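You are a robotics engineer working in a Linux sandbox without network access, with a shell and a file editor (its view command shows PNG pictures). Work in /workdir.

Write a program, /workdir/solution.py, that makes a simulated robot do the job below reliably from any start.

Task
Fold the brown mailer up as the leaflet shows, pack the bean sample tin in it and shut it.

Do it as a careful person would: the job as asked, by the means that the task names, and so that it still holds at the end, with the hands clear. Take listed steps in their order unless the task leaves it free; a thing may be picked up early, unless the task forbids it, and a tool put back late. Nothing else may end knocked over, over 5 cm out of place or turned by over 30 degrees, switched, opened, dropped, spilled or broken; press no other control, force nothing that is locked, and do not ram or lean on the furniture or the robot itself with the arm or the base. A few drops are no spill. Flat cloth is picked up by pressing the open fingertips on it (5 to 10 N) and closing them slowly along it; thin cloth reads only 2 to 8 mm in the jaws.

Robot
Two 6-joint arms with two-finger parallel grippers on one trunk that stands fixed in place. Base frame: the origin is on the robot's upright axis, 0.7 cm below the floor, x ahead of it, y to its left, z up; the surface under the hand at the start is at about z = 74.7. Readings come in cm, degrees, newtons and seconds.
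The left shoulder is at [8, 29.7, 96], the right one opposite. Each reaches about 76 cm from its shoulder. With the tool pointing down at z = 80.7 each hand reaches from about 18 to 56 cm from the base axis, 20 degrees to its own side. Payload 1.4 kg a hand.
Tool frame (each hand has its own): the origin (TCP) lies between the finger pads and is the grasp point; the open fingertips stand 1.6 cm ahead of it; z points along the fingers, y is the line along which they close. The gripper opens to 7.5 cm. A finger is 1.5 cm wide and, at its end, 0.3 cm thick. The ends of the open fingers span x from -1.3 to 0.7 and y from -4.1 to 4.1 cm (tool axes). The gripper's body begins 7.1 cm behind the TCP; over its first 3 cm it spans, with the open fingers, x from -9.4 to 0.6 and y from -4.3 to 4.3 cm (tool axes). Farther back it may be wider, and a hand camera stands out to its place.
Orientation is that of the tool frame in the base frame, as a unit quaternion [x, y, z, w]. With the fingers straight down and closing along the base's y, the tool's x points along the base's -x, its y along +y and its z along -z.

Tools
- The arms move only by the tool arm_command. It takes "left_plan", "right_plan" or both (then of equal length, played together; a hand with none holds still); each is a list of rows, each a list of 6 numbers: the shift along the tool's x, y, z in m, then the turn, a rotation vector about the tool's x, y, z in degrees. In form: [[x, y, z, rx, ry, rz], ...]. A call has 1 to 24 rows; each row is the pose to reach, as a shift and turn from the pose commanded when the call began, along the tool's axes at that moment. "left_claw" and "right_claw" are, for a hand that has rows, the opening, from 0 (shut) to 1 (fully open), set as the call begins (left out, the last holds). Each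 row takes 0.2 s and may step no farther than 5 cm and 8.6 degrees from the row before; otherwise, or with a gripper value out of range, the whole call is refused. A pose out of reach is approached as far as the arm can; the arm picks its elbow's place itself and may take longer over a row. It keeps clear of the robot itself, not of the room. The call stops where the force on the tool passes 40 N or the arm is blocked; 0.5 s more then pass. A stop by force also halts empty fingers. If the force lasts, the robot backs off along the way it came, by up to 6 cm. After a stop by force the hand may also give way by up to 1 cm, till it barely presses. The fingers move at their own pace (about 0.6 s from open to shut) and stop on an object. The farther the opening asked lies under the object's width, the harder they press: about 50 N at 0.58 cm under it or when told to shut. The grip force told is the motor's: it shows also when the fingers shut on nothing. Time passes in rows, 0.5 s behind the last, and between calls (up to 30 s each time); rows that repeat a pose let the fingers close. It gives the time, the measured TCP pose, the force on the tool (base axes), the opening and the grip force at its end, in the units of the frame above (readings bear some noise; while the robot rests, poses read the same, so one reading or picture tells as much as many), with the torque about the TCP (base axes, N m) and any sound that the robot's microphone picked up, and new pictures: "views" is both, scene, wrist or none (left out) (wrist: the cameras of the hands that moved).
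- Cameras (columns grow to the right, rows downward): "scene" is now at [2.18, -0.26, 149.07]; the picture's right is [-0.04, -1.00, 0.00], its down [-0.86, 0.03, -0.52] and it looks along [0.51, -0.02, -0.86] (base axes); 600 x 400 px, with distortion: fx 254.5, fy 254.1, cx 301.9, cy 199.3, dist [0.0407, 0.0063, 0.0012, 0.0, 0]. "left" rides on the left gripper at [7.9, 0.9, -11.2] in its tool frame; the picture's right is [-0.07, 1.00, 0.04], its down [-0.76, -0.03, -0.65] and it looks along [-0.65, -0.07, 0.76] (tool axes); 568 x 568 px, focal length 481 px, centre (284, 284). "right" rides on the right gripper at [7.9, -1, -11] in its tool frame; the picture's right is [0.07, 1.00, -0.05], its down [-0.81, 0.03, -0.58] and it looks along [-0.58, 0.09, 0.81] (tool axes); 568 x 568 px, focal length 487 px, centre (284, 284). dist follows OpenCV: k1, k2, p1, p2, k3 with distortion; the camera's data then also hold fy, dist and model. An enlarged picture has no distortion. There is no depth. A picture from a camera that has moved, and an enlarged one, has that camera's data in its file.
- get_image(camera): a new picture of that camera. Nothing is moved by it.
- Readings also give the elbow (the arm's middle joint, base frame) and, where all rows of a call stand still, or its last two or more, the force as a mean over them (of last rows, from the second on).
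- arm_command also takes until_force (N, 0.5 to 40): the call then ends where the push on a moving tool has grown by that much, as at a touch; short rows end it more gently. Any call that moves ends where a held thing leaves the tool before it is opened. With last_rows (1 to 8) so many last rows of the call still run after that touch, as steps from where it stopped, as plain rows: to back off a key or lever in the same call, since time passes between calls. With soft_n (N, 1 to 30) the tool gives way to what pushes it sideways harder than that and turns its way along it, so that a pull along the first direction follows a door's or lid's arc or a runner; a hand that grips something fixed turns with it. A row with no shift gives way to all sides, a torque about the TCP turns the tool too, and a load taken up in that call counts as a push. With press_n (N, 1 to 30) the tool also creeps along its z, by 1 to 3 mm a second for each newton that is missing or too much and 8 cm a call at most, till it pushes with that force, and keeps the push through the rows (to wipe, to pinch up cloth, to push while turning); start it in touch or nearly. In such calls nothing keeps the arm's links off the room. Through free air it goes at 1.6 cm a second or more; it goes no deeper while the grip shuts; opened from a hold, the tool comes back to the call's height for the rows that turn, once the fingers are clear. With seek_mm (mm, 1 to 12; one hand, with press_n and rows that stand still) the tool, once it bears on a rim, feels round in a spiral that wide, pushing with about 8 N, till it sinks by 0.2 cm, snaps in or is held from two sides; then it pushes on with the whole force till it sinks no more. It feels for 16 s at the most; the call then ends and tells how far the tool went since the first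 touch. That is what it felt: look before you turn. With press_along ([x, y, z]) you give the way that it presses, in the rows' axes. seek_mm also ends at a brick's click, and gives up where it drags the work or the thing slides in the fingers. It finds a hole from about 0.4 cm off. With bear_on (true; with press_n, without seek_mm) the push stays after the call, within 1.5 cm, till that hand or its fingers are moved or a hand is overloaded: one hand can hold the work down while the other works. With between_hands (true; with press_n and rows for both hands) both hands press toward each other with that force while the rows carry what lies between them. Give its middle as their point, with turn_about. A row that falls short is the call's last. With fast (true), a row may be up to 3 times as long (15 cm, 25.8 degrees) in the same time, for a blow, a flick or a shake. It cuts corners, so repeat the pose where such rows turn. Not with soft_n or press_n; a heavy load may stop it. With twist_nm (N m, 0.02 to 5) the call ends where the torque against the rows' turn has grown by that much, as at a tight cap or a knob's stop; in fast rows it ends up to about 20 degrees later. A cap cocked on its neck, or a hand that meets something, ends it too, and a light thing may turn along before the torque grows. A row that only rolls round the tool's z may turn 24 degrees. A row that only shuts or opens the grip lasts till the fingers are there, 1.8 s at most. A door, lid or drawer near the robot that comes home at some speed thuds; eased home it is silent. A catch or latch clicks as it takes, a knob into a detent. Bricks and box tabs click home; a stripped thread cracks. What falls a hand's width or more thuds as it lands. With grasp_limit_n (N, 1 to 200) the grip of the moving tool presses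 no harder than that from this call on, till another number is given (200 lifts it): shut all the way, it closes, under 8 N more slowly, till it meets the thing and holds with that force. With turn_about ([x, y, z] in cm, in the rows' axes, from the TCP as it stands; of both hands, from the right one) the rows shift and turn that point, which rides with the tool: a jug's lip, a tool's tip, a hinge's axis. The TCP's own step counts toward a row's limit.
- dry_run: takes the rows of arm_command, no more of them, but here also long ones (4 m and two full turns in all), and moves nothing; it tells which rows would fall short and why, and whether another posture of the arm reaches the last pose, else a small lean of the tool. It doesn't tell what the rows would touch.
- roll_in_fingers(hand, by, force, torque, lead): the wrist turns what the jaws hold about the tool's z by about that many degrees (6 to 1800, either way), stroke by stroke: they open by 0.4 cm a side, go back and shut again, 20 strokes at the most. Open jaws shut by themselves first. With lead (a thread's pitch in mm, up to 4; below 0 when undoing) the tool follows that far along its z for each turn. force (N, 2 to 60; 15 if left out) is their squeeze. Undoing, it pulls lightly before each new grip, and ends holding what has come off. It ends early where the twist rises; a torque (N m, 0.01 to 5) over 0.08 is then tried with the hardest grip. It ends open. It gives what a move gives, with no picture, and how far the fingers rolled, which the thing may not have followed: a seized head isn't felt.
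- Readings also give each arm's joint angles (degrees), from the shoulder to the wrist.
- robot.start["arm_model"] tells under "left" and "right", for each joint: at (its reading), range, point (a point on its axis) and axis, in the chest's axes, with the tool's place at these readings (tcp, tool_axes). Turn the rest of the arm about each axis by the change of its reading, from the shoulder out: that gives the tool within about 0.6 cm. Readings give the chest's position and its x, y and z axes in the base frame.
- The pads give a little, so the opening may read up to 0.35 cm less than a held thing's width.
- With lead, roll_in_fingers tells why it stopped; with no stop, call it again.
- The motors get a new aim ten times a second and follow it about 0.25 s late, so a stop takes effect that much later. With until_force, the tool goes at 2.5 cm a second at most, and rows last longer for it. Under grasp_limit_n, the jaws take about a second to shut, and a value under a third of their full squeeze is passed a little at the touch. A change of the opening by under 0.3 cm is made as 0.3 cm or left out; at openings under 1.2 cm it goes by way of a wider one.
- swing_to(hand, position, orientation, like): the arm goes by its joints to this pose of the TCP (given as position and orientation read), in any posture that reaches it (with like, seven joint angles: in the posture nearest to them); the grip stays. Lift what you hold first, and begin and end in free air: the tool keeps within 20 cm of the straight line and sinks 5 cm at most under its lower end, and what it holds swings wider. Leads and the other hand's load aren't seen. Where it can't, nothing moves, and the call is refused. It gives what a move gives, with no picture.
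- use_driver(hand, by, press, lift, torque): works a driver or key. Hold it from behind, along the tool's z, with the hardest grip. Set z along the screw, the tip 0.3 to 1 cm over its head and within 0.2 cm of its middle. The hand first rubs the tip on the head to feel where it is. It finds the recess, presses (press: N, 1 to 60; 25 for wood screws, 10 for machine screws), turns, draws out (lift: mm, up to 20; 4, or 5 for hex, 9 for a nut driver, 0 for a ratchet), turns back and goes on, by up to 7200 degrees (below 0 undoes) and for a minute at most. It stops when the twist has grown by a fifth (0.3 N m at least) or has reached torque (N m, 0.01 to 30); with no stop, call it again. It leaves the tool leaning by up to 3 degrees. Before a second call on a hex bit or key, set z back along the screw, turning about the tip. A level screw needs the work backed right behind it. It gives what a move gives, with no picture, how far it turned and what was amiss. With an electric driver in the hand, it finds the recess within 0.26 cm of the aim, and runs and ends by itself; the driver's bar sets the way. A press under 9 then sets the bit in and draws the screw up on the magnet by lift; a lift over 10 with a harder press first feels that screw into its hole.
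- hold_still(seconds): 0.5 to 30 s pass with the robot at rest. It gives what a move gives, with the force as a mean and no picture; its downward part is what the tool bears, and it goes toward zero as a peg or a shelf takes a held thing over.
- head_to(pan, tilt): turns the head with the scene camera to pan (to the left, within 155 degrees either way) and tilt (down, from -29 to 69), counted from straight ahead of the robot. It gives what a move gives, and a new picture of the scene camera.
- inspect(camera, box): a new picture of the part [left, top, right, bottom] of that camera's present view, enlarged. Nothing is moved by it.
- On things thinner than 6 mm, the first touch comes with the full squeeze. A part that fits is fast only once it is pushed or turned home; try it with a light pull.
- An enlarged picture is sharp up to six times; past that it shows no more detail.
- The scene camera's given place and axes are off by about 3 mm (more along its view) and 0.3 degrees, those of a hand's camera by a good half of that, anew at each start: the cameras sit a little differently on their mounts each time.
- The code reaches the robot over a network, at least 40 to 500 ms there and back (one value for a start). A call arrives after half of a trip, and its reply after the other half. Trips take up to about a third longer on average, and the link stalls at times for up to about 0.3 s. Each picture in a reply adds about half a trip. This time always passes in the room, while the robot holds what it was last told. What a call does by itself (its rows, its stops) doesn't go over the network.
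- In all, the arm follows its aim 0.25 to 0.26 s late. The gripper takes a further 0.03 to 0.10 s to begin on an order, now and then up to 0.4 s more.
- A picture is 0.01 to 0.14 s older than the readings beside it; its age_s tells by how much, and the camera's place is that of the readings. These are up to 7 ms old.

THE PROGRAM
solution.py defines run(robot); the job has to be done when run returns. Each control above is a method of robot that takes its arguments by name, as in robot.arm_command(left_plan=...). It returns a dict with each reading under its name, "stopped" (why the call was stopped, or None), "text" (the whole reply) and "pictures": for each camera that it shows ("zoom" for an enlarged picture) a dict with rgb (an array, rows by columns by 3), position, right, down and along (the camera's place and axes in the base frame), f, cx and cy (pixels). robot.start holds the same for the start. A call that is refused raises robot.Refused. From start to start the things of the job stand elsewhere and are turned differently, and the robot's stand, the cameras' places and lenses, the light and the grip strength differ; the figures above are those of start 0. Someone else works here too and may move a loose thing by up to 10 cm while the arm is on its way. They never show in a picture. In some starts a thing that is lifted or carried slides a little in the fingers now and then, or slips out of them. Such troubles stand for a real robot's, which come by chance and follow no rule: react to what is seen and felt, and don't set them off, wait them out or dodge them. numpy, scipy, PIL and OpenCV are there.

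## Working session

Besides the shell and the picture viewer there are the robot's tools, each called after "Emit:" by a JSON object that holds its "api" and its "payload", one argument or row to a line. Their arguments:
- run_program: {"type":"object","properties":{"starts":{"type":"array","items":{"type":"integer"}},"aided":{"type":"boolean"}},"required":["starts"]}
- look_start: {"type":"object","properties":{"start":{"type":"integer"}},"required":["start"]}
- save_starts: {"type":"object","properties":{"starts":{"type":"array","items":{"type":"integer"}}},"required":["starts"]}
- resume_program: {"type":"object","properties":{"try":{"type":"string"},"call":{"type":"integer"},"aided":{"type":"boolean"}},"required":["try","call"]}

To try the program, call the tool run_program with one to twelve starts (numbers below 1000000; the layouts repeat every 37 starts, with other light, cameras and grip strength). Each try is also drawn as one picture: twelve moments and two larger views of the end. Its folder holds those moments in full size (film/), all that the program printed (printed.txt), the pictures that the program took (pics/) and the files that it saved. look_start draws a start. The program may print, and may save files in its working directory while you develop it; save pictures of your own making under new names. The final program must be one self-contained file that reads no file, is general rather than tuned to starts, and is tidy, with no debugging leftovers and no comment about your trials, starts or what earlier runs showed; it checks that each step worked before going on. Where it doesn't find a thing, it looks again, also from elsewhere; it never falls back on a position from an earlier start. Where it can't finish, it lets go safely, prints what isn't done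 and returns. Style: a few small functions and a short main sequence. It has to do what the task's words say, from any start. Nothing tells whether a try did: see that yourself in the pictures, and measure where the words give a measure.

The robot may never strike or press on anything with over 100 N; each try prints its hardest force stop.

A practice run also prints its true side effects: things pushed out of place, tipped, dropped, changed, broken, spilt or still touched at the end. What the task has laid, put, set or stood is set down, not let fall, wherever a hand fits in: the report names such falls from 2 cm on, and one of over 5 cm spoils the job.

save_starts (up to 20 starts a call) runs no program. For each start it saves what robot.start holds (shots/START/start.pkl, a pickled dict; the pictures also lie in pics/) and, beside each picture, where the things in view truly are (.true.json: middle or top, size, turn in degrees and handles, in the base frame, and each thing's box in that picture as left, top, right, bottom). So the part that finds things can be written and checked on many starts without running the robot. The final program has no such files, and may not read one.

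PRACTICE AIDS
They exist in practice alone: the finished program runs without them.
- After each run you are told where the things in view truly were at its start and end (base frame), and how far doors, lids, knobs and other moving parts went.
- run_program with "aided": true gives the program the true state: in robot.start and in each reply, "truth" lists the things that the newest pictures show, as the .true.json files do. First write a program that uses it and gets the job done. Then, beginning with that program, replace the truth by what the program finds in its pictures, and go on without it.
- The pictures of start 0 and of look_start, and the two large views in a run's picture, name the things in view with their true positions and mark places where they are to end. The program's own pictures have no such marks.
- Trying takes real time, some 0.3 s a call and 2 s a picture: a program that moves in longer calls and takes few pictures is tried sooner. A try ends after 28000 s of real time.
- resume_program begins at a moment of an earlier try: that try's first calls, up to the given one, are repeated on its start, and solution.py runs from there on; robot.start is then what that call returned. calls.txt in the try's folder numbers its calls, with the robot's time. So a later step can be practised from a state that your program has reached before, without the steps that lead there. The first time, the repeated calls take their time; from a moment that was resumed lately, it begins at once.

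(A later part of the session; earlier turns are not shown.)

```bash
cd /workdir && cat m5_bench.py m6_skills.py
```

```text
# ---------------------------------------------------------------- the bench

PARKED = np.array([-60, -15, 95, 72, 90, 0])


class Bench(Rig):
    """The robot with all that it knows of the table, the leaflet, the mailer and the tin."""

    def __init__(self, robot):
        super().__init__(robot)
        self.mailer = Mailer([0, 0, TABLE_GUESS, 0])
        self.tin = self.station = self.edge = self.wide = self.holder = self.grip = None
        self.fence, self.locked, self.tops = NOTHING, set(), {}
        self.random = np.random.default_rng(0)

    def inland(self, points):
        """How far points lie from the table's edge."""
        return (points @ self.edge[0] - self.edge[1]).min(-1)

    def things(self):
        return np.vstack([self.fence, tin_balls(self.tin), self.mailer.balls()])

    def other(self, arm):
        return self.left if arm is self.right else self.right

    def room(self, arm, pose, things, touching=False):
        """The least distance of the arm from these things, the robot's mount and the table."""
        balls = arm.balls(pose)
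        _, _, z, r = balls.T
        return min(ball_gap(balls, things), mount_gap(balls), (z - r)[r > 1.2 * touching].min() - self.mailer.place[2])

    def route(self, arm, goal):
        """A way through free air, even in the joints, with detours as far as they are needed."""
        other = self.other(arm)
        things = np.vstack([self.things(), other.body() + [0, 0, 0, 2]])
        ends = np.array([arm.link_angles(), arm.angles_for(goal)[0]])
        rooms = [min(3, self.room(arm, pose, things) - .3) for pose in (arm.pose(), goal)]
        for attempt in range(600):
            detour = self.random.normal(size=(2, 6)) * [1, 1, 1, 1, .6, 1] + [0, -1, 0, 0, 0, 0]
            knots = np.linspace(*ends, 4) + np.pad(detour, ((1, 1), (0, 0))) * min(attempt / 5, 25)
            knots[1:3] = np.clip(knots[1:3], JOINT_LOW + [8, 8, 40, 8, 8, 8], JOINT_HIGH - 8)
            way = [arm.corrected(q, arm.errors) for a, b in zip(knots, knots[1:])
                   for q in np.linspace(a, b, int(max(abs(b - a) / [3, 3, 3, 5, 5, 6])) + 2)[1:]]
            if all(arm.angles_for(pose)[1] > 0 and self.room(arm, pose, things) >
                   min(3, *(r + norm(pose.p - end.p) / 6 for r, end in zip(rooms, (way[0], goal)))) for pose in way):
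                return way
        raise Failed(f'the {arm.name} hand finds no free way')

    def travel(self, arm, goal, gap=None, **options):
        if gap is not None and abs(gap - arm.gap) > .3:
            self.move({arm: [arm.goal]}, gap=gap)
        if not self.move({arm: self.route(arm, goal)}, step=4.4, **options):
            raise Failed(f'the {arm.name} hand was stopped on its way')

    def park(self, *arms):
        for arm in arms:
            if max(abs(arm.q - PARKED)) > 6:
                self.travel(arm, arm.corrected(PARKED, arm.errors))
            if arm.unsure:
                self.swing(arm, Pose(*forward(arm.side, PARKED)[:2]))

    def look_wide(self, pan=12, tilt=56):
        self.wide = self.take(self.robot.head_to(pan=pan, tilt=tilt))['pictures']['scene']
        return self.wide

    def look_close(self, point, width):
        half = np.array([width / 2, width / 3])
        middle = np.clip(project(self.wide, point), half, [600, 400] - half)
        box = np.r_[middle - half, middle + half].astype(int).tolist()
        self.seen = self.robot.inspect(camera='scene', box=box)
        return self.seen['pictures']['zoom']


GAZES = (12, 56), (-15, 56), (35, 58), (10, 45)


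def find_blank(bench, height_spread=.001):
    for gaze in GAZES:
        place = spot_blank(bench.look_wide(*gaze), bench.mailer.place[2])
        if place is not None:
            place, support = fit_blank(bench.look_close(Mailer(place).world(6 * V), 240), place, height_spread)
            if support > 120:
                bench.mailer = Mailer(place)
                return
    raise Failed('the flat mailer was not found')


def survey(bench):
    """Find the blank, the table's edge, the leaflet and the tin."""
    bench.move({arm: [Pose(*forward(arm.side, q)[:2]) for q in np.linspace(arm.q, [arm.q[0], *PARKED[1:]], 4)]
                for arm in bench.arms}, step=4)
    bench.park(*bench.arms)
    find_blank(bench, 1.5)
    bench.edge, bench.fence = map_table(bench.wide, bench.mailer)
    find_tin(bench)


def find_tin(bench):
    for gaze in GAZES:
        place = spot_tin(bench.look_wide(*gaze), bench.mailer.place[2])
        bench.tin = None if place is None else fit_tin(bench.look_close(place[:3] + TIN[2] * Z, 102), place)
        if bench.tin is not None:
            return
    raise Failed('the tin was not found')


def viewpoints(bench, arm, count):
    """Poses, as unlike each other as can be, from which the hand's camera sees corners of the blank."""
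    things, found = bench.things(), []
    for _ in range(1500):
        lean, tilt, roll, distance = bench.random.uniform([-5, -10, -110, 25], [35, 50, 110, 32])
        R = turn(-lean * V) @ turn(-arm.side * tilt * U) @ axes(-Z, -U) @ turn(roll * Z)
        corner = bench.mailer.world(bench.random.choice([[17, -8, 0], [17, 8, 0], [12, 14, 0], [10, 25, 0]])
                                    * [bench.random.choice([-1, 1]), 1, 1])
        pose = Pose(corner - R @ ([7.9, 0, -12.7] + distance * unit([-.4, 0, 1])), R)
        q, margin = arm.angles_for(pose)
        if margin > 10 and bench.inland(corner) > 5 and corner[0] > 26 and bench.room(arm, pose, things) > 4:
            found.append((q / [15, 20, 25, 25, 20, 50], pose))
    chosen = [min(found, key=lambda view: norm(view[0] - np.mean([q for q, _ in found], 0)))]
    while len(chosen) < count:
        chosen.append(max(found, key=lambda view: min(norm(view[0] - q) for q, _ in chosen)))
    return [pose for _, pose in chosen[:1] + sorted(chosen[1:], key=lambda view: view[0][5])]


def calibrate(bench, arm, count):
    """Learn how the arm truly stands at its readings, from its camera's pictures of the flat blank."""
    rests = []
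    for pose in viewpoints(bench, arm, count):
        bench.travel(arm, pose)
        bench.take(bench.robot.hold_still(seconds=.5))
        rests.append((arm.q, arm.lag()))
        arm.views.append(take_view(arm, bench.mailer, bench.robot.get_image(camera=arm.name)['pictures'][arm.name]))
    arm.learn_friction(rests)
    agreeing = fit_arm(arm)
    print('  calibrated', arm.name, agreeing, len(arm.views))
    bench.park(arm)
    return agreeing

# ---------------------------------------------------------------- handling card

def tip(point, z, x=-V, force=NIL):
    return Pose(np.array(point, float), axes(z, x), np.array(force, float))


def slant(right, front=0):
    """The way the fingers point when the hand leans so far to the right and to the front."""
    return unit([-sin(right) * cos(front), sin(front), -cos(right) * cos(front)])


def shifted(pose, by, force=NIL):
    return Pose(pose.p + by, pose.R, np.array(force, float))


def reach(bench, arm, pose, gap=0):
    bench.travel(arm, bench.mailer.hand(pose), gap)


def bracing(grip, pose):
    """The holding hand's pose that takes up half of the other hand's sideways push."""
    return grip._replace(force=grip.force - .55 * pose.force * (U + V))


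def stroke(bench, arm, poses, step=1., **options):
    """Lead a hand through poses that are given in the mailer's axes."""
    ways = {arm: poses}
    if bench.grip is not None:
        ways[bench.other(arm)] = [bracing(bench.grip, pose) for pose in poses]
    if not bench.move({arm: list(map(bench.mailer.hand, way)) for arm, way in ways.items()}, step, **options):
        raise Failed(f'the {arm.name} hand was stopped')


def withdraw(bench, arm, *shifts):
    """Stop pushing, and go by these shifts along the mailer's axes."""
    now = Pose(bench.mailer.local(arm.pose().p), turn(-bench.mailer.place[3] * Z) @ arm.pose().R)
    stroke(bench, arm, [shifted(now, by) for by in np.cumsum([NIL, *shifts], 0)], 1.5)


def first_good(options, ease):
    """The first of these options whose ease reaches 1, or else the best one."""
    tried = []
    for option in options:
        tried.append((ease(option), option))
        if tried[-1][0] >= 1:
            break
    return max(tried, key=lambda pair: pair[0])[1]


def hold(bench, arm, spots, way, force, swept=NOTHING):
    """Press the card down at one of these spots, clear of the other hand's way."""
    other, hand = bench.other(arm), bench.mailer.hand
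    hardest = max(way, key=lambda pose: norm(pose.force[:2]))
    way = list(map(hand, way))
    passing = np.vstack([other.balls(pose, 2) for pose in (way + other.commands(way))[::-1 - len(way) // 6]]) + [0, 0, 0, 1]
    things = np.vstack([bench.things(), swept, passing])

    def ease(grip):
        commands = arm.commands([hand(grip), hand(bracing(grip, hardest))])
        margin = min(arm.angles_for(hand(grip))[1], *(inverse(arm.side, *c[:2])[1] for c in commands)) / 4 - 1
        if margin < 0 or bench.inland(hand(grip).p) < 1.5 or max(norm(c.p - hand(grip).p) for c in commands) > 13.5:
            return -9
        balls = np.vstack([arm.balls(c) for c in commands])
        room = min(1, margin, bench.room(arm, hand(grip), things, True), ball_gap(balls, passing), mount_gap(balls))
        return room - 4 * (1 + grip.force[2] / force)
    grip = first_good((tip((*spot, CARD)[:3], slant(-arm.side * right, front), turn(roll * Z) @ -V, -force * share * Z)
                       for share, spot, right, front, roll in
                       product((1, .8, .65), spots, (15, 30, 45), (10, 25, -10, 40), (0, 30, -30, 60, -60, 90, -90))), ease)
    print('  hold', grip.p[:2], grip.R[:, 2], grip.R[:, 0], round(grip.force[2]), round(ease(grip), 1))
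    if ease(grip) < -4:
        raise Failed(f'the {arm.name} hand finds no hold')
    bear_down(bench, arm, grip)


def bear_down(bench, arm, grip):
    reach(bench, arm, shifted(grip, 2.5 * Z))
    stroke(bench, arm, [shifted(grip, NIL), grip])
    bench.holder, bench.grip = arm, grip


def pinching(bench):
    return bench.grip is not None and bench.grip.p[1] < -5


def let_go(bench):
    arm, grip, pinched = bench.holder, bench.grip, pinching(bench)
    bench.holder = bench.grip = None
    if pinched:
        stroke(bench, arm, [shifted(grip, NIL)], gap=3)
    withdraw(bench, arm, -6 * grip.R[:, 2] if pinched else 3 * Z)


Edge = namedtuple('Edge', 'panel spot R push bend')


def prying(mailer, edge, angle, extra=0):
    bend = edge.bend * min(1, angle / 18) + extra
    return pushing(mailer, edge.panel, angle, (*edge.spot, 0), edge.R, bend, edge.push)


def pry(bench, arm, edge, top):
    """Butt the fingertips against a panel's free edge and carry it up by friction. Gives the angle reached."""
    mailer, out = bench.mailer, PANELS[edge.panel].out
    start = prying(mailer, edge, 0)
    seat = Z if bench.inland(mailer.world(start.p)) > 0 else Z / 8
    reach(bench, arm, shifted(start, 1.8 * out + 3 * Z))
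    stroke(bench, arm, [shifted(start, off * out, -down * seat - inward * out) for off, down, inward in
                        ((1.2, 0, 0), (1.2, 4, 0), (.1, 4, 7), (.1, 8, 3), (.1, 6, edge.push), (0, 0, edge.push))], .7)
    reached, extra = -9, 1
    while extra < 8:
        finger = mailer.local(arm.pose().p)
        angle = mailer.angle_of(edge.panel, finger)
        miss = (finger - prying(mailer, edge, angle).p) @ out
        print('%.0f' % angle, end=' ')
        if abs(miss) > 1.5:
            break
        reached, extra = angle, extra + .5 * (angle < reached + 1)
        if reached > top:
            break
        stroke(bench, arm, [prying(mailer, edge, max(angle, 0) + 4, extra)], .15)
    withdraw(bench, arm, (3 + 6 * (1 - cos(min(reached, 90)))) * out)
    note(bench, 'pried')
    return reached


def levering(state, edge, depth=1.6):
    """The pose with the fingertips under a panel's lifted edge, and from upright on against its outer face."""
    rim, (along, up) = state.folded(edge.panel, np.array([*edge.spot, 0])), state.ways(edge.panel)
    down = edge.R[:, 2] - max(0, edge.R[:, 2] @ up) * up
    point = rim + np.clip(rim[2] - .2, .5, depth) * unit(down) - .3 * up
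    return Pose(point, edge.R, edge.bend * up - edge.push * along)


def get_under(bench, arm, edge):
    """Bring the fingertips under a panel's lifted edge."""
    out, start = PANELS[edge.panel].out, levering(bench.mailer, edge)
    start = shifted(start, (max(.4, start.p[2] - .5) - start.p[2]) * Z)
    reach(bench, arm, shifted(start, 2.2 * out + 2 * Z))
    stroke(bench, arm, [shifted(start, 1.5 * out), shifted(start, NIL, -3 * out)], .7)
    note(bench, 'under', arm)


def pushing(mailer, name, angle, point, R, force, inward=0):
    """The pose that pushes on this point of a panel when that is folded so far."""
    mailer = mailer.bent(name, angle)
    along, up = mailer.ways(name)
    return Pose(mailer.folded(name, np.array(point, float)), R, force * up - inward * along)


def touching(mailer, name, spot, R, force=0):
    """The pose at which the shut fingers, with their tips over this spot of a panel's face, just touch it."""
    frame = mailer.folded(name, np.array([spot, NIL, U, V, -Z if spot[2] else Z]))
    point, ways = frame[0], frame[2:] - frame[1]
    balls = SHUT_HAND[:, :3] @ (ways @ R).T + (*spot[:2], 0)
    aside = (balls[:, :2] @ RIMS[name][:, :2].T + RIMS[name][:, 2]).max(1, initial=0)
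    over = aside < SHUT_HAND[:, 3]
    off = max(balls[over, 2] + np.sqrt(SHUT_HAND[over, 3] ** 2 - aside[over] ** 2))
    return Pose(point - off * ways[2], R, force * ways[2]), off


def cheapest_path(costs, steps):
    """One choice from each row of costs, such that they are least together with the steps between them."""
    total, links = costs[0], []
    for row in costs[1:]:
        links.append((total + steps).argmin(1))
        total = (total + steps).min(1) + row
    path = [total.argmin()]
    for link in links[::-1]:
        path.insert(0, link[path[0]])
    return path


def plan_fold(bench, arm, name, spot, states, forces):
    """Poses that push on a spot of a panel through these states of the mailer, with the hand clear of all else."""
    hands = np.array([axes(slant(-arm.side * out, front), -V + Z) @ turn(roll * Z) for out, front, roll in
                      product(range(-15, 61, 15), range(-15, 61, 15), range(-120, 121, 20))])

    def cost(state, R, things):
        pose, off = touching(state, name, spot, R)
        margin = arm.angles_for(state.hand(pose))[1]
        if margin < 6 or off > 4 or pose.p[2] < .2:
            return 99
        return off + max(0, 18 - margin) / 5 + 2 * max(0, 2 - bench.room(arm, state.hand(pose), things, True))
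    costs, other = [], bench.other(arm)
    for state in states:
        things = np.vstack([bench.fence, tin_balls(bench.tin), state.balls(set(PANELS) - set(family(name))), other.body()])
        costs.append([cost(state, R, things) for R in hands])
    path = cheapest_path(np.array(costs), 4 * np.expm1(3 - np.einsum('aij,bij->ab', hands, hands)))
    print('  plan', name, np.array([row[k] for row, k in zip(costs, path)]), [(k // 78 * 15 - 15, k // 13 % 6 * 15 - 15, k % 13 * 20 - 120) for k in map(int, path[::len(path) // 2 - 1 or 1])])
    return [touching(state, name, spot, hands[k], force)[0] for state, k, force in zip(states, path, forces)]


Sweep = namedtuple('Sweep', 'name angles way')


def plan_sweep(bench, arm, name, spot, top, force, by=None, give=None):
    """Plan to fold a crease to the top angle by a spot of its panel, or of the one named, while others give way."""
    mailer, rest = bench.mailer, bench.mailer.folds[name]
    lead = np.copysign(15, top - rest)
    angles = np.linspace(rest - lead, top, int(abs(top - rest) / 14) + 3)
    loads = np.clip((angles - rest) / lead, 0, 1)
    states = [mailer.bent(name, angle) for angle in angles]
    for state, load, (kin, stiffness) in ((*pair, item) for pair in zip(states, loads) for item in (give or {}).items()):
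        p, _, push = touching(state, by or name, spot, np.eye(3), force * load)[0]
        lever = state.folded(by or name, np.array(spot)) - state.folded(kin, PANELS[kin].hinge)
        state.folds[kin] += np.cross(lever, push) @ np.cross(*state.ways(kin)) / stiffness
    return Sweep(name, angles, plan_fold(bench, arm, by or name, spot, states, force * loads))


def sweep(bench, arm, plan, rest):
    """Push a panel as planned, let it spring back to its rest, and draw the fingers off it."""
    name, angles, way = plan
    reach(bench, arm, shifted(way[0], -4 * way[0].R[:, 2]))
    follow(bench, arm, way)
    press_home(bench, arm, way[-1])
    back = way[max(0, np.argmin(abs(angles - rest)) - 1):]
    stroke(bench, arm, eased(back[:0:-1]) + [shifted(back[0], -off * back[0].R[:, 2]) for off in (0, 4)], 1.5)
    bench.mailer.folds[name] = rest


def eased(way):
    return [pose._replace(force=pose.force / 2) for pose in way]


def press_home(bench, arm, pose):
    """Push harder till the fingers have got to this pose."""
    force = arm.goal.force @ turn(bench.mailer.place[3] * Z)
    for _ in range(3):
        short = (pose.p - bench.mailer.local(arm.pose().p)) @ unit(pose.force)
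        print('  short %.2f' % short, end='')
        if short < .15:
            break
        force = force + min(short + .2, 1) * unit(pose.force)
        stroke(bench, arm, [pose._replace(force=force)])
    note(bench, 'top', arm)


def follow(bench, arm, way, watched=U + V + Z):
    """Go through poses one by one, and push harder or softer wherever the fingers trail or run ahead."""
    extra = NIL
    for pose in way:
        for _ in range(4):
            stroke(bench, arm, [shifted(pose, NIL, pose.force + extra)], .6)
            miss = (pose.p - bench.mailer.local(arm.pose().p)) * watched
            extra = np.clip(extra + .8 * np.clip(miss, -1, 1), -3, 3)
            if norm(miss) < .6:
                break
        trace(bench, arm, extra)
        if norm(miss) > 2.5:
            raise Failed(f'the {arm.name} hand strayed from its way')
```

```bash
cd /workdir && cat m6_tidy.py m7_steps.py
```

```text
# ---------------------------------------------------------------- making room

LEFT_HAND_ROOM = np.array([[-27, 17, 13, 4], [-26, 20, 21, 4], [-33.6, 2.4, 7.6, 2], [-38, 0, 16, 4], [-35, -2, 8, 4]])
RIGHT_HAND_ROOM = np.array([[28, -2, 2, 7], [33, -2, 2, 7]])
DRAG_SPOTS = [*product(['base'], (0, 7, -7), [0]), *product(['back'], (0, 7, -7), [9.5]), *product(['lid'], (0, 7, -7), [19]),
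              ('left outer', -14, 0), ('left inner', -21, 0), ('right outer', 14, 0), ('right inner', 21, 0)]


def ridge(arm):
    return np.array([-10.5 * arm.side, 0, WALL + CARD])


def placed(mailer, balls):
    return np.column_stack([mailer.world(balls[:, :3]), balls[:, 3]])


def choose_station(bench):
    """Where the blank should lie: on the table, in reach of both arms, and with room beside the leaflet."""
    def cost(place):
        mailer = Mailer(place)
        *inland, brink = bench.inland(mailer.world(np.array([[17, 0, 0], [11, -7, 0], [-18, -10, 0], [24, -1.5, 0]])))
        lacks = [2.5 - ball_gap(mailer.footprint(), bench.fence), 3 - ball_gap(placed(mailer, LEFT_HAND_ROOM), bench.fence),
                 3 - min(inland), (3 - max(brink, -brink * .8 if brink > -3 else 2.4)) / 2]
        return np.sum(np.clip(lacks, 0, None) ** 2) + np.sum(((mailer.place - [41, 5, place[2], -90]) / [2, 9, 1, 5]) ** 2)
    return np.array(min(product((40, 41, 42), range(-7, 17), [bench.mailer.place[2]], (-93, -90, -88)), key=cost))


def slide_path(start, goal, clearance):
    """Places along the table from start to goal, by a detour if the straight way has too little clearance."""
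    def path(shift, share):
        via = (start + goal) / 2 + [*shift, 0, share * (goal[3] - start[3])]
        return np.vstack([np.linspace(start, via, 6)[:-1], np.linspace(via, goal, 6)])
    wanted = min(1.5, clearance(start), clearance(goal)) - .5
    return first_good((path(*option) for option in product(sorted(product(range(-12, 13, 4), repeat=2), key=norm), (0, .4, -.4))),
                      lambda places: min(map(clearance, places)) - wanted + 1)


def blank_path(bench, things):
    return slide_path(bench.mailer.place, bench.station,
                      lambda place: min(ball_gap(Mailer(place).footprint(), things), bench.inland(place[:3]) - 9))


def sliding(places, spot, R, force):
    """The poses of a fingertip that bears on a spot of a thing and slides it through these places."""
    points = np.array([Mailer(place).world(np.array(spot)) for place in places])
    pulls = [NIL, *(.42 * step / max(norm(step), .02) for step in np.diff(points, axis=0))]
    return ([Pose(points[0] + 3 * Z, R), Pose(points[0], R)] + [Pose(p, R, force * (pull - Z)) for p, pull in zip(points, pulls)]
            + [Pose(points[-1], R, -force * Z), Pose(points[-1], R), Pose(points[-1] + 3 * Z, R)])


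def way_ease(bench, arm, way):
    things = np.vstack([bench.fence, bench.mailer.balls()])
    things = things[things[:, 2] + things[:, 3] > way[1].p[2] + 1]
    return min(min(arm.angles_for(pose)[1] / 10, bench.room(arm, pose, things, True) / 2.5, bench.inland(pose.p) / 2)
               for pose in way[::2])


def slide(bench, ways):
    """Go along sliding ways, and at their ends pull harder till the fingers have got there."""
    def go(parts):
        if not bench.move(parts, 1.):
            raise Failed('a hand was stopped while it slid something')
    for arm, way in ways.items():
        bench.travel(arm, way[0], 0)
    go({arm: way[1:3] for arm, way in ways.items()})
    ends = {arm: shifted(way[-4], arm.pose().p - way[2].p, way[-4].force) for arm, way in ways.items()}
    go({arm: way[3:-3] for arm, way in ways.items()})
    for _ in range(6):
        misses = {arm: np.clip(end.p - arm.pose().p, -1, 1) * (U + V) for arm, end in ends.items()}
        if max(map(norm, misses.values())) < .25:
            break
        go({arm: [arm.goal._replace(force=arm.goal.force + 1.3 * miss)] for arm, miss in misses.items()})
    go({arm: [shifted(pose, (arm.pose().p - pose.p) * (U + V), pose.force) for pose in way[-3:]] for arm, way in ways.items()})
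    bench.park(*ways)


def drag_mailer(bench):
    """Press both hands on level parts of the mailer and slide it a part of its way to the station."""
    places = blank_path(bench, np.vstack([bench.fence, tin_balls(bench.tin)]))
    places = places[abs(places[:, 3] - places[0, 3]) < 42]
    spots = [bench.mailer.folded(name, np.array([u, v, CARD])) for name, u, v in DRAG_SPOTS]
    spots = [spot for spot in spots if spot[2] < 1] + [ridge(arm) for arm in bench.arms if arm.name + ' top' in bench.locked]

    def ways(arm):
        hands = [axes(turn(-90 * Z) @ slant(-20 * arm.side, front), turn(roll * Z) @ -U)
                 for roll, front in product((0, 70, -70), (15, 0, 30))]
        found = [first_good((sliding(places, spot, R, 12) for R in hands), lambda way: way_ease(bench, arm, way)) for spot in spots]
        return [(way, min(1, way_ease(bench, arm, way))) for way in found]

    def merit(pair):
        (left, a), (right, b) = pair
        gap = min(ball_gap(bench.left.balls(left[k]), bench.right.balls(right[k])) for k in (0, -1))
        return (30 * min(a, b, gap / 9) - abs(norm(left[1].p - right[1].p) - 22)
                - norm(bench.mailer.local((left[1].p + right[1].p) / 2) - 5 * V) / 2)
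    (left, _), (right, _) = best = max(product(*map(ways, bench.arms)), key=merit)
    print('  drag', places[-1], bench.mailer.local(left[1].p), bench.mailer.local(right[1].p), round(merit(best)))
    slide(bench, {bench.left: left, bench.right: right})


def slide_tin(bench, keep_out):
    """Press a fingertip on the tin and slide it towards the right arm, to a place outside these balls."""
    card = np.vstack([bench.mailer.footprint(), bench.fence])
    goals = [np.array([x, y, *bench.tin[2:]]) for x, y in product(range(30, 76, 2), range(-44, 16, 2))]
    goals = [goal for goal in goals if bench.inland(tin_balls(goal)[:, :3]).min() > 3 and ball_gap(tin_balls(goal), keep_out) > 1.5]
    goals.sort(key=lambda goal: abs(norm(goal[:2] - shoulder(-1)[:2]) - 42) + norm(goal - bench.tin) / 2)

    def ways():
        for goal in goals[:40:4]:
            places = slide_path(bench.tin, goal, lambda place: min(ball_gap(tin_balls(place), card), bench.inland(place[:3]) - 3))
            for lean, arm, roll in product((15, 30, 45, 58), bench.arms[::-1], (0, 80, -80)):
                out = unit((places[5, :3] - shoulder(arm.side)) * (U + V))
                yield arm, sliding(places, TIN[2] * Z, axes(sin(lean) * out - cos(lean) * Z, -out) @ turn(roll * Z), 10)
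    arm, way = first_good(ways(), lambda option: way_ease(bench, *option) / 1.5)
    print('  slide', arm.name, way[1].p, way[-2].p, way[0].R[:, 2], round(way_ease(bench, arm, way), 1))
    slide(bench, {arm: way})


# ---------------------------------------------------------------- front wall and back wall

def settled(angle):
    """Where a crease comes to rest after it was folded so far."""
    return .55 * angle - 3


def overfold(bench, name, usual):
    """How far to fold a crease so that it rests square: as usual, or by as much more as it fell short before."""
    bench.tops[name] = min(176, bench.tops[name] + (89 - bench.mailer.folds[name]) / .6 * (bench.mailer.folds[name] > 65)
                           if name in bench.tops else usual)
    return bench.tops[name]


def wedge(bench, arm, entry, way):
    """Slide the leaning fingers under a lifted flap as far as its root, and lift what it hangs on."""
    reach(bench, arm, shifted(entry, 2 * Z - .5 * U))
    stroke(bench, arm, [shifted(entry, NIL, -Z), shifted(between(entry, way[0], 5)[1], NIL, 3 * U - Z),
                        shifted(way[0], NIL, 4 * U - Z)], .7)
    note(bench, 'under', arm)
    follow(bench, arm, [shifted(pose, NIL, pose.force + (1 + .5 * pose.force[2]) * U) for pose in way[1:]], V + Z)
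    note(bench, 'lifted', arm)


def lift_flap(bench, edge, spots, force, top):
    hold(bench, bench.right, spots, [prying(bench.mailer, edge, a) for a in range(0, 70, 10)], force)
    bench.mailer.folds[edge.panel] = settled(pry(bench, bench.left, edge, top))


def lift_ear(bench):
    edge = Edge('left front ear', (-16.65, -9.3), axes(slant(0, 5), -V), 7, 1.5)
    lift_flap(bench, edge, product((4, 6), (-2, 0, 2)), 24, 55)


def lift_front(bench):
    R = turn(-10 * Z) @ axes(slant(-54, 3), -V)
    way = [pushing(bench.mailer, 'front', a, (-9.6, -11.3, -min(.5, a / 20)), turn(-.5 * a * U) @ R, 7 * min(1, a / 14))
           for a in range(0, 57, 8)]
    hold(bench, bench.right, product((4, 6), (0, 2)), way, 24, bench.mailer.swept('front', 70))
    wedge(bench, bench.left, shifted(way[0], -7.5 * U), way)
    stroke(bench, bench.left, eased(way[:2:-1]) + [shifted(way[2], NIL), shifted(way[2], -8 * U)])
    bench.mailer.folds['front'] = settled(50)


def raise_front(bench):
    def lever(angle):
        lean = slant(np.interp(angle, [60, 100], [-20, -30]), np.interp(angle, [30, 80], [16, 0]))
        return Edge('front', (-5, -12.9), axes(lean, -U), np.interp(angle, [50, 90], [6, 3]), 5)
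    way = [levering(bench.mailer.bent('front', a), lever(a)) for a in np.linspace(bench.mailer.folds['front'], 88, 9)]
    hold(bench, bench.right, product((4, 6), (0, 2)), way, 24, bench.mailer.swept('front', 95))
    get_under(bench, bench.left, lever(0))
    follow(bench, bench.left, way[1:])
    note(bench, 'top', bench.left)
    stroke(bench, bench.left, eased(way[:3:-1]) + [shifted(way[3], NIL), shifted(way[2], 3 * Z - V)])
    bench.mailer.folds['front'] = settled(90)


def lift_wing(bench):
    lift_flap(bench, Edge('left wing', (-15.05, 20), axes(slant(0, 28), -V), 10, 3.3), [(6, 18), (12, 19)], 20, 33)


def lid_push(mailer, angle, radius, moment=33):
    """The pose that reaches behind the lid from the left, and folds the back wall so far by it."""
    load = np.clip((angle - mailer.folds['back']) / 15, 0, 1) * moment / radius
    state = mailer.bent('back', angle).bent('lid', mailer.folds['lid'] + load * (radius - WALL) / 2.6)
    R = axes(slant(np.interp(angle, [90, 160], [-55, -30]), np.interp(angle, [30, 90, 160], [24, 18, 5])), -V)
    spot = np.interp(angle, [25, 60], [-9.2, -8]), HALF_DEPTH + radius, 0
    pose = touching(state, 'lid', spot, R, load)[0]
    return shifted(pose, max(0, -pose.p[2]) * Z, pose.force - np.interp(angle, [70, 100], [0, .5]) * load * state.ways('lid')[0])


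def lift_lid(bench):
    way = [lid_push(bench.mailer, a, 11) for a in (0, 5, *range(10, 91, 10))]
    way = [shifted(pose, NIL, pose.force + pose.force[2].clip(0) * U) for pose in way]
    hold(bench, bench.right, product((2, 4), (0, 1, -1)), way, 21, bench.mailer.swept('back', 98))
    wedge(bench, bench.left, tip(way[0].p - 6.3 * U, slant(-32, 32)), way)
    stroke(bench, bench.left, eased(way[:5:-1]) + [shifted(way[4], NIL), tip(way[4].p - 7 * U, slant(-32, 32))], 2)
    bench.mailer.folds['back'] = settled(90)


def raise_back(bench):
    mailer, top = bench.mailer, overfold(bench, 'back', 157)
    way = [lid_push(mailer, a, np.interp(a, [115, 150], [14, 10]), np.interp(a, [145, 157], [33, 45]))
           for a in np.arange(top, mailer.folds['back'] - 20, -8)[::-1]]
    hold(bench, bench.right, [(16, 0), (18, 0), (20, 0)], way, 26, mailer.swept('back', 175))
    reach(bench, bench.left, shifted(way[0], -3 * U))
    follow(bench, bench.left, way)
    press_home(bench, bench.left, way[-1])
    back = [lid_push(mailer.bent('back', 88), a, np.interp(a, [115, 150], [12, 10])) for a in np.linspace(top, 66, 10)]
    stroke(bench, bench.left, eased(back) + [shifted(back[-1], -6 * U)], 1.5)
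    mailer.folds.update({'back': 88, 'left back ear': -10, 'right back ear': -10})


# ---------------------------------------------------------------- ears and side walls

def front_grip(angle):
    R = turn((90 - angle) * U)
    return Pose(R @ [-6, 0, 3] - HALF_DEPTH * V, R @ axes(slant(-30), -U), -16 * Z)


def pinch_front(bench):
    """Hold the front wall upright with the left hand, and the mailer down by it."""
    arm, grip = bench.left, shifted(front_grip(90), NIL)
    start = shifted(grip, min(0, 1.1 - WALL * cos(bench.mailer.folds['front'])) * V)
    way = [shifted(start, -4 * grip.R[:, 2]), start, shifted(grip, NIL, 5 * V)]
    hold(bench, bench.right, product((7, 5, 15), (0, -2)), way, 20, bench.mailer.swept('front', 90))
    reach(bench, arm, way[0], 4)
    stroke(bench, arm, way[1:])
    stroke(bench, arm, [grip] * 6, gap=0, grasp_limit_n=200)
    bench.mailer.folds['front'] = 90
    let_go(bench)
    stroke(bench, arm, [front_grip(90)])
    bench.holder, bench.grip = arm, front_grip(90)
    note(bench, 'pinched %.2f' % arm.gap, arm)


def steady(bench, arm, way, force=22):
    """Hold the mailer down with the other hand, unless that has it by the front wall."""
    if not pinching(bench):
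        hold(bench, bench.other(arm), product(np.array([3, 5, 7]) * arm.side, (0, -2, -4)), way, force)


def fold_ear(bench, arm, wall):
    name, spot = f'{arm.name} {wall} ear', (-14.8 * arm.side, 8.6 if wall == 'back' else -10.3, 0)
    plan = plan_sweep(bench, arm, name, spot, overfold(bench, name, 163), 2)
    steady(bench, arm, plan.way, 20)
    sweep(bench, arm, plan, 89)


def nudge_back(bench):
    sweep(bench, bench.right, plan_sweep(bench, bench.right, 'back', (7.5, 28, 0), 93, .3, 'tuck'), 89)


def flatten_wing(bench):
    plan = plan_sweep(bench, bench.left, 'left wing', (-13.7, 18.3, CARD), -42, 3.5, give={'lid': 2})
    steady(bench, bench.left, plan.way)
    sweep(bench, bench.left, plan, -3)


def inner_edge(arm, lean, push, bend, along=-1.5):
    return Edge(arm.name + ' inner', (-23.85 * arm.side, along), axes(slant(-lean * arm.side, 25), -V), push, bend)


def lift_inner(bench, arm):
    edge = first_good((inner_edge(arm, 4, 9.5, 3, along) for along in (-1.5, 1.5, -5.4, 5.4)),
                      lambda edge: abs(bench.inland(bench.mailer.world(np.array([*edge.spot, 0]))) - .2) / 1.7)
    steady(bench, arm, [prying(bench.mailer, edge, a) for a in range(0, 70, 10)])
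    bench.mailer.folds[edge.panel] = settled(pry(bench, arm, edge, 52) - 8)


def raise_side(bench, arm):
    mailer, (outer, _, inner) = bench.mailer, family(arm.name + ' outer')
    way = [levering(mailer.bent(outer, wall).bent(inner, mailer.folds[inner] + min(wall, 20)),
                    inner_edge(arm, 38, max(0, 3.5 - wall / 15), 1.6 + wall / 70))
           for wall in np.linspace(mailer.folds[outer], 90, 16)]
    steady(bench, arm, way)
    if pinching(bench):
        bench.grip = front_grip(78)
    get_under(bench, arm, inner_edge(arm, 38, 0, 0))
    stroke(bench, arm, way)
    note(bench, 'top', arm)
    stroke(bench, arm, [shifted(pose, NIL) for pose in way[:5:-2]] + [shifted(way[6], Z - 4 * arm.side * U)], 1.5)
    mailer.folds[outer] = settled(90)


def straddling(mailer, arm, folds, lean, force):
    """The pose with one finger on the inner wall, near its crease, and the other finger outside."""
    s, names = -arm.side, family(arm.name + ' outer')
    state = Mailer(mailer.place, {**mailer.folds, **dict(zip(names, folds))})
    finger = state.folded(names[2], np.array([18.9 * s, -.5, -.1]))
    return tip(finger + STRADDLE / 2 * (s * cos(lean) * U - sin(lean) * Z), slant(lean * s, 27), -V,
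               force * state.ways(names[2])[1])


STRADDLE = 4.8


def roll_side(bench, arm):
    s, mailer, names = -arm.side, bench.mailer, family(arm.name + ' outer')
    rest, _, flap = (mailer.folds[name] for name in names)
    way = [straddling(mailer, arm, (wall, 4, flap), 50, np.interp(wall, [rest, 90], [0, 2.5]))
           for wall in np.linspace(rest - 10, 90, 8)]
    over = [shifted(straddling(mailer, arm, (90, top, 50), lean, 0), NIL, -force * (s * cos(dip) * U + sin(dip) * Z))
            for top, lean, dip, force in ((25, 48, 50, 13.5), (55, 42, 62, 13.5), (80, 30, 85, 11))]
    down = tip((10.2 * s, -.5, 1.4), slant(0, 20), -V, -2 * s * U - 5 * Z)
    steady(bench, arm, [shifted(pose, -2 * s * U, pose.force) for pose in way + over + [down] * 2])
    reach(bench, arm, shifted(way[0], 3 * s * U), STRADDLE)
    stroke(bench, arm, way)
    if pinching(bench):
        bench.grip = front_grip(91)
    for pose in over:
        stroke(bench, arm, [pose], .3)
        note(bench, 'over', arm)
    stroke(bench, arm, [down], .4, gap=2.6, grasp_limit_n=200)
    note(bench, 'down %.2f' % arm.gap, arm)
    for _ in range(3):
        stroke(bench, arm, [shifted(down, .3 * s * U, -s * U)] * 4, gap=0)
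        note(bench, 'shut %.2f' % arm.gap, arm)
        shut = arm.gap < 1.1
        stroke(bench, arm, [down], gap=2.6)
        if shut:
            break
    withdraw(bench, arm, -7 * down.R[:, 2])
    mailer.folds.update(dict.fromkeys(names, 90))


def seat_side(bench, arm):
    pose = tip((-10.3 * arm.side, 0, WALL + CARD), slant(0, 10), -arm.side * U)
    reach(bench, arm, shifted(pose, 2.5 * Z))
    stroke(bench, arm, [pose, shifted(pose, NIL, -22 * Z)])
    note(bench, 'seat', arm)
    withdraw(bench, arm, 3 * Z)
```

```bash
cd /workdir && cat m8_shut.py m9_main.py x6.py xd.py ft mk
```

```text
# ---------------------------------------------------------------- the tin

def tin_grip(bench):
    """The ease with which the right hand can take the tin, its lean, and its pose."""
    things = np.vstack([bench.fence, bench.mailer.balls()])

    def option(tilt, lean, flip):
        pose = Pose(bench.tin[:3] + (1 + abs(tilt) / 40) * Z,
                    turn((bench.tin[3] + flip) * Z) @ turn(tilt * U) @ axes(slant(lean), U))
        margin = min(bench.right.angles_for(shifted(pose, up * Z))[1] for up in (0, 6))
        return min(margin / 8, ball_gap(bench.right.balls(pose, 7.5), things) / 1.5), lean, pose
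    return first_good((option(*each) for each in product((0, 8, -8, 15, -15), (15, 8, 22), (0, 180))), lambda found: found[0])


def take_tin(bench, arm, take):
    bench.travel(arm, shifted(take, 6 * Z), 7.5)
    pic = bench.robot.get_image(camera=arm.name)['pictures'][arm.name]
    seen = fit_tin(true_picture(arm, pic), bench.tin)
    print('  tin', bench.tin, seen)
    if seen is None or norm(seen[:2] - bench.tin[:2]) > .9 or abs(sin(seen[3] - bench.tin[3])) > .15:
        raise Failed('the tin is not where it was')
    take = shifted(take, (seen - bench.tin)[:3] * .7)
    if not (bench.move({arm: [take]}, 1.) and bench.move({arm: [take] * 8}, gap=0, grasp_limit_n=45)
            and abs(arm.gap - TIN[1]) < .5):
        raise Failed('the tin is not in the fingers')
    balls, bench.tin = tin_balls(bench.tin), None
    arm.load = np.column_stack([(balls[:, :3] - take.p) @ take.R, balls[:, 3]])
    if not bench.move({arm: [shifted(take, 6 * Z)]}, 1.):
        raise Failed('the tin slipped')


def pack_tin(bench):
    arm, (ease, lean, take) = bench.right, tin_grip(bench)
    if ease < .7:
        return slide_tin(bench, bench.mailer.footprint() + [0, 0, 0, 3])
    put = Pose(np.array([-1, 0, 1.6]), turn(7 * U) @ axes(slant(lean), U))
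    take_tin(bench, arm, take)
    reach(bench, arm, shifted(put, 8 * Z - V), None)
    stroke(bench, arm, [shifted(put, .7 * Z)])
    stroke(bench, arm, [shifted(put, NIL, -4 * Z)], .3)
    note(bench, 'put %.2f' % arm.gap, arm)
    arm.load = NOTHING
    stroke(bench, arm, [put] * 4, gap=6.3)
    stroke(bench, arm, [shifted(put, 8 * Z - V)], 1.5)


# ---------------------------------------------------------------- shutting

def fold_wing(bench, arm):
    s = -arm.side
    plan = plan_sweep(bench, arm, arm.name + ' wing', (13.9 * s, 18.6, 0), overfold(bench, arm.name + ' wing', 166), 3.5, give={'lid': 3.5})
    hold(bench, bench.other(arm), [(u * s, -.5, CARD + TIN[2]) for u in (-2, -4)], plan.way, 20,
         bench.mailer.swept(plan.name, 166))
    sweep(bench, arm, plan, 88)


def hold_ridge(bench):
    bear_down(bench, bench.left, tip((-10.6, 1, WALL + CARD), slant(-35, 10), -V, -25 * Z))
    note(bench, 'ridge', bench.left)


def lower_lid(bench):
    hold_ridge(bench)
    sweep(bench, bench.right, plan_sweep(bench, bench.right, 'lid', (-1, 24.5, 0), 86, 2.4), 48)


def tuck_in(bench):
    """Fold the tuck flap round the front wall's edge, lift the lid by it, and lead it in behind the wall."""
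    arm, mailer = bench.right, bench.mailer
    rest, tuck = mailer.folds['lid'], mailer.folds['tuck']
    path = [(rest - 8, tuck, 0, 0), (rest, tuck, 0, 0), (rest / 2 + 43, tuck, 1.5, 0), (87 - tuck / 9, tuck + 10, 4, 0)]
    path += [row for row in ((87, 35, 5.5, 0), (85, 58, 6, 0), (81, 75, 6, -1)) if row[1] > tuck + 15]
    path += [(76, 85, 5.5, -1.5), (69, 94, 5, -1.5), (59, 104, 4.5, -1.5), (54, 118, 4.5, -1), (60, 122, 4.5, 1),
             (67, 120, 4.5, 2.5)]
    states = [mailer.bent('lid', lid).bent('tuck', tuck) for lid, tuck, _, _ in path]
    hold_ridge(bench)
    way = plan_fold(bench, arm, 'tuck', (-3, 30.4, 0), states, [push for _, _, push, _ in path])
    way = [shifted(pose, NIL, pose.force + row[3] * state.ways('tuck')[0]) for pose, state, row in zip(way, states, path)]
    reach(bench, arm, shifted(way[0], -3 * way[0].R[:, 2]))
    stroke(bench, arm, way[:4], .6)
    follow(bench, arm, way[4:], V + Z)
    withdraw(bench, arm, 1.5 * Z - V, Z - 2 * V)
    mailer.folds.update(lid=75, tuck=99)


def press_lid(bench):
    way = [pushing(bench.mailer, 'lid', a, (0, 22.5, 0), axes(slant(20, 10), -V), 0)
           for a in (bench.mailer.folds['lid'] - 10, bench.mailer.folds['lid'], 90)]
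    reach(bench, bench.right, way[0])
    stroke(bench, bench.right, [way[1], shifted(way[2], NIL, -16 * Z)], .5)
    note(bench, 'pressed', bench.right)
    withdraw(bench, bench.right, 4 * Z)
    bench.mailer.folds.update(lid=90, tuck=90)


# ---------------------------------------------------------------- the job

def look(bench):
    """Take the free hands out of the way and see how the mailer stands."""
    if bench.holder and not pinching(bench):
        let_go(bench)
    bench.park(*(arm for arm in bench.arms if arm is not bench.holder))
    loose = [name for name in NAMES[1:] if name not in bench.locked]
    pic = bench.look_close(bench.mailer.world(3 * V + 5 * Z), 180)
    score = likeness(pic, np.vstack([arm.balls(arm.pose()) for arm in bench.arms]))
    bench.mailer = checked(bench, pic, fit_mailer(score, bench.mailer, loose))


def recover(bench):
    """Let go of everything, and take both hands away."""
    for _ in range(3):
        try:
            for arm in sorted(bench.arms, key=lambda arm: arm is bench.holder):
                if arm is bench.holder:
                    let_go(bench)
                elif bench.room(arm, arm.pose(), bench.things()) < 3:
                    bench.move({arm: [shifted(arm.pose(), -back * arm.pose().R[:, 2]) for back in (0, 0, 0, 6)]}, 1.5,
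                               gap=arm.gap + 1.5 * (arm.gap > .1))
                arm.load = NOTHING
            bench.park(*bench.arms)
            return
        except (Failed, bench.robot.Refused) as trouble:
            print('While letting go:', trouble)


def ensure(bench, aim, done, step, tries=3, check=look, needed=True):
    """Do a step and check it, again and again till its aim is reached."""
    for _ in range(tries):
        if done():
            return
        begin(bench, aim)
        try:
            step()
            check(bench)
        except (Failed, bench.robot.Refused) as trouble:
            print(f'Trying to {aim}: {trouble}')
            recover(bench)
            check(bench)
    if needed and not done():
        raise Failed(f'could not {aim}')


def astray(bench):
    return max(abs(bench.mailer.place - bench.station) / [.8, 1.2, 9, 2.2])


def fold(bench, name, low, step, *args, high=125, unless=lambda: False, **options):
    def attempt():
        if astray(bench) > 2 and not pinching(bench):
            drag_mailer(bench)
            look(bench)
        step(bench, *args)
    ensure(bench, f'fold the {name}', lambda: unless() or low < bench.mailer.folds[name] < high, attempt, **options)


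def make_room(bench):
    survey(bench)
    for arm in bench.arms:
        calibrate(bench, arm, 5)
    bench.station = choose_station(bench)
    there = Mailer(bench.station)
    keep_out = np.vstack([*(Mailer(place).footprint()[::2] for place in blank_path(bench, bench.fence)[2:]),
                          there.footprint() + [0, 0, 0, 1.5], placed(there, RIGHT_HAND_ROOM)])
    print('station', bench.station, 'blank', bench.mailer.place, 'tin', bench.tin, 'edge %.0f %.0f' % (atan(*bench.edge[0][1::-1, 0]), bench.edge[1][0]))
    ensure(bench, 'slide the tin aside', lambda: ball_gap(tin_balls(bench.tin), keep_out) > -.5,
           lambda: slide_tin(bench, keep_out), 4, find_tin)
    ensure(bench, 'turn the blank to face the robot', lambda: astray(bench) < 1, lambda: drag_mailer(bench), 6, find_blank, False)
    find_blank(bench, 1.5)
    for arm in bench.arms:
        arm.views = []
        calibrate(bench, arm, 11)


def raise_walls(bench):
    def past(name, angle):
        return lambda: bench.mailer.folds[name] > angle
    fold(bench, 'left front ear', 22, lift_ear, unless=past('front', 14), tries=4)
    fold(bench, 'front', 14, lift_front)
    fold(bench, 'front', 38, raise_front)
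    fold(bench, 'left wing', 22, lift_wing, unless=past('back', 22), tries=4)
    fold(bench, 'back', 22, lift_lid)
    fold(bench, 'back', 82, raise_back)


def fold_side(bench, arm):
    outer, top, inner = family(arm.name + ' outer')
    fold(bench, arm.name + ' back ear', 78, fold_ear, arm, 'back')
    if arm is bench.right:
        ensure(bench, 'hold the front wall upright', lambda: pinching(bench), lambda: pinch_front(bench))
    fold(bench, arm.name + ' front ear', 78, fold_ear, arm, 'front')
    if arm is bench.right:
        fold(bench, 'back', 86, nudge_back, needed=False)
    else:
        fold(bench, 'left wing', -40, flatten_wing, high=5, needed=False)
    fold(bench, inner, 10, lift_inner, arm, tries=4)
    fold(bench, outer, 32, raise_side, arm)
    fold(bench, outer, 80, roll_side, arm, tries=1)
    if bench.holder:
        let_go(bench)
    bench.park(*bench.arms)
    seat_side(bench, arm)
    bench.locked |= {'front', 'back', arm.name + ' front ear', arm.name + ' back ear', outer, top, inner}
    bench.mailer.folds.update(dict.fromkeys(bench.locked, 90))
    look(bench)


def pack(bench):
    def check(bench):
        look(bench)
        find_tin(bench)
    find_tin(bench)
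    ensure(bench, 'pack the tin', lambda: norm(bench.mailer.local(bench.tin[:3])) < 5, lambda: pack_tin(bench), 7, check)
    bench.packed, bench.tin = bench.mailer.local(bench.tin[:3]), None


def shut(bench):
    for arm in bench.arms[::-1]:
        fold(bench, arm.name + ' wing', 80, fold_wing, arm)
    fold(bench, 'lid', 30, lower_lid)
    fold(bench, 'tuck', 80, tuck_in)
    fold(bench, 'lid', 85, press_lid)
def main(robot):
    b=Bench(Count(robot));L,R=b.arms
    make_room(b);raise_walls(b);fold_side(b,R);fold_side(b,L);pack(b);shut(b)

# ---- dev helpers
import pickle, time, os
np.set_printoptions(precision=1, suppress=True, linewidth=200)
_take = Rig.take
def take(self, reply):
    for l in reply['text'].split('\n'):
        if not l.startswith(('t:', 'left_', 'right_', 'chest', 'head', 'stops so')) and 'joints allow' not in l and 'pics/' not in l: print('  >>', l[:130])
    track(self, reply.get('truth'))
    return _take(self, reply)
Rig.take = take
class Count:
    def __init__(s, robot, n=0): s.r, s.n, s.start, s.Refused = robot, n, robot.start, robot.Refused
    def __getattr__(s, k):
        def f(**kw):
            r = getattr(s.r, k)(**kw); s.n += 1; return r
        return f
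def short(n): return n.replace('brown mailer', '').replace(' wall', '').replace('lid wing', 'wing').replace(' flap', '').strip()
def true_place(truth):
    T = {short(t['name']): t for t in truth}; m = T.get('')
    if m is None: return None
    A = [(0, 0)]; B = [m['centre'][:2]]
    for n in ('front', 'back', 'left outer', 'right outer'):
        if n in T: A += [PANELS[n].hinge[:2]]; B += [T[n]['pivot'][:2]]
    A = np.array(A) @ [1, 1j]; B = np.array(B) @ [1, 1j]
    a = np.angle(((B - B.mean()) * np.conj(A - A.mean())).sum() + 10 * np.exp(1j * np.radians(m['yaw']))); o = B.mean() - A.mean() * np.exp(1j * a)
    return np.array([o.real, o.imag, m['centre'][2], np.degrees(a), m['tilt']])
SHOTS = []
USE_TRUTH = True
QUIET = True
def track(b, T):
    if not T: return
    if not hasattr(b, 'tf'): b.tf = dict.fromkeys(PANELS, 0.); b.tp = None; b.shown = dict(b.tf)
    b.fresh = set()
    for t in T:
        if 'now' in t and short(t['name']) in PANELS: b.tf[short(t['name'])] = t['now']; b.fresh.add(short(t['name']))
    p = true_place(T)
    if p is not None and (b.tp is None or len(b.fresh) > 4 or norm(p - b.tp) > .7): b.tp = p
def changes(b):
    o = ''
    for n, v in b.tf.items():
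        if abs(v - b.shown[n]) > 2.5: o += '%s=%.0f ' % (sh(n), v); b.shown[n] = v
    return o
def sh(n): return n.replace('left ', 'L').replace('right ', 'R').replace(' ear', 'E')
_print = print
def print(*a, **k):
    with open('full.txt', 'a') as f: _print(*a, **k, file=f)
    if not QUIET or str(a[0]).startswith(('EXC', 'Trying', 'While', 'Not', 'END')): _print(*a, **k)
def note(b, tag='', arm=None):
    if not hasattr(b, 'bias'): return
    o = ''
    if arm: o += '%s tip %s err %s m%d ' % (arm.name[0], b.mailer.local(arm.pose().p), b.mailer.local(arm.pose().p) - b.mailer.local(arm.goal.p), arm.angles_for(arm.goal)[1])
    d = b.tp[:4] + b.bias - b.mailer.place
    if norm(d[:3]) > .3 or abs(d[3]) > 1 or b.tp[4]: o += 'MOVED %s tilt %d ' % (d, b.tp[4])
    print('  ', b.robot.n, tag, o + changes(b))
def trace(b, arm, extra):
    if not hasattr(b, 'bias'): return
    keep = dict(b.shown); note(b, '~ x%s' % extra, arm); b.shown = keep
def checked(b, pic, seen):
    if not hasattr(b, 'bias'):
        SHOTS.append((b.robot.n, pic, None, None, np.vstack([a.balls(a.pose()) for a in b.arms]), b.mailer.place, dict(b.mailer.folds), set(b.locked)))
        print('  SEE', len(SHOTS) - 1, seen.place, ' '.join('%s=%.0f' % (sh(n), v) for n, v in seen.folds.items() if abs(v) > 4 and n not in b.locked)); return seen
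    track(b, b.seen.get('truth')); tr = Mailer(b.tp[:4] + b.bias, b.tf); tr.place[2] = seen.place[2]
    SHOTS.append((b.robot.n, pic, tr.place.copy(), dict(b.tf), np.vstack([a.balls(a.pose()) for a in b.arms]), b.mailer.place, dict(b.mailer.folds), set(b.locked)))
    print('  LOOK', len(SHOTS) - 1, 'moved', (tr.place - b.mailer.place)[[0, 1, 3]], changes(b), '| vision', (seen.place - tr.place)[[0, 1, 3]],
          ' '.join('%s %.0f/%.0f' % (sh(n), seen.folds[n], v) for n, v in b.tf.items() if abs(seen.folds[n] - v) > 4.5 and n not in b.locked))
    tr.folds.update(dict.fromkeys(b.locked, 90))
    return tr if USE_TRUTH else seen
def begin(b, aim):
    if hasattr(b, 'tf') and not hasattr(b, 'bias') and aim.startswith('fold'): b.bias = b.mailer.place - b.tp[:4]; print('bias', b.bias)
    print('##', b.robot.n, aim, '%.0fs' % (time.time() - T0)); save(b, 'c%d' % b.robot.n)
T0 = time.time()
def save(b, name):
    r = b.robot; b.robot = None; st = dict(b.__dict__); st['arms'] = [{**a.__dict__, 'views': []} for a in b.arms]; st['holder'] = b.holder and b.holder.name; st['seen'] = None; st['mailer'] = b.mailer.__dict__; del st['left'], st['right']
    pickle.dump((r.n, st), open(name + '.ck', 'wb')) if False else open(name + '.ck', 'wb').write(pickle.dumps((r.n, plain(st)))); b.robot = r
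def plain(x):
    if isinstance(x, Pose): return ('POSE', *x)
    if isinstance(x, dict): return {k: plain(v) for k, v in x.items()}
    if isinstance(x, list): return [plain(v) for v in x]
    return x
def restore(robot, path):
    n, st = pickle.load(open('/workdir/runs/' + path + '.ck', 'rb')); b = Bench(Count(robot, n))
    for a, d in zip(b.arms, st.pop('arms')): a.__dict__.update({k: Pose(*v[1:]) if isinstance(v, tuple) else v for k, v in d.items()})
    b.mailer.__dict__.update(st.pop('mailer')); del st['robot']; b.__dict__.update(st)
    if b.grip is not None: b.grip = Pose(*b.grip[1:]); b.holder = getattr(b, b.holder)
    return b
def run(robot):
    try: main(robot)
    except Exception as e:
        import traceback; print('EXC', repr(e), [(f.name, f.lineno) for f in traceback.extract_tb(e.__traceback__)][1:])
    print('END %.0fs' % (time.time() - T0)); robot.head_to(pan=-150, tilt=-25)
    pickle.dump(SHOTS, open('shots.pkl', 'wb')); pickle.dump(LOG, open('log.pkl', 'wb'))
_send = Rig.send
def send(self, commands, options):
    n = max(map(len, commands.values())); P = [commands.get(a, [a.command] * n) for a in self.arms]
    g = [ball_gap(self.left.balls(l), self.right.balls(r)) for l, r in zip(*P)]; k = int(np.argmin(g))
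    if g[k] < 1:
        A, B = self.left.balls(P[0][k]), self.right.balls(P[1][k]); G = cdist(A[:, :3], B[:, :3]) - A[:, 3:] - B[:, 3]
        print('  ARMS %.1f' % g[k], *np.unravel_index(G.argmin(), G.shape))
    for a in commands:
        q, m = min((inverse(a.side, *c[:2]) for c in commands[a]), key=lambda t: t[1])
        if m < 1: print('  LIMIT', a.name, q)
    ok = _send(self, commands, options)
    for a in commands: LOG.append((a.side, ok, a.q, inverse(a.side, *commands[a][-1][:2])[0], commands[a][-1].force, self.reply[a.name + '_ft_force'], self.reply[a.name + '_torque'], a.pose().p - a.goal.p))
    return ok
LOG = []
Rig.send = send
#!/bin/sh
# ft run start [from-pattern] [to-pattern]; T=1 shows traces, VI=1 vision
sed -n "/${3:-bias}/,/${4:-^END}/p" /workdir/runs/$1_start$2/full.txt | grep -v '^EXC\|^END' | if [ -n "$T" ]; then cat; else grep -v '~ x'; fi | if [ -n "$VI" ]; then cat; else sed 's/| vision.*//'; fi | sed 's/out of reach, approached as far as the arm can//; s/  */ /g; s/\[ /[/g; s/\. / /g; s/\.\]/]/g; s/ \]/]/g; s/-0 /0 /g; s/ tilt 0//; s/fold the //; s/\([^0-9]\)0\./\1./g' | cut -c1-${W:-170}
#!/bin/sh
cd /workdir; cat m[1-9]_*.py xd.py "$@" > solution.py
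```

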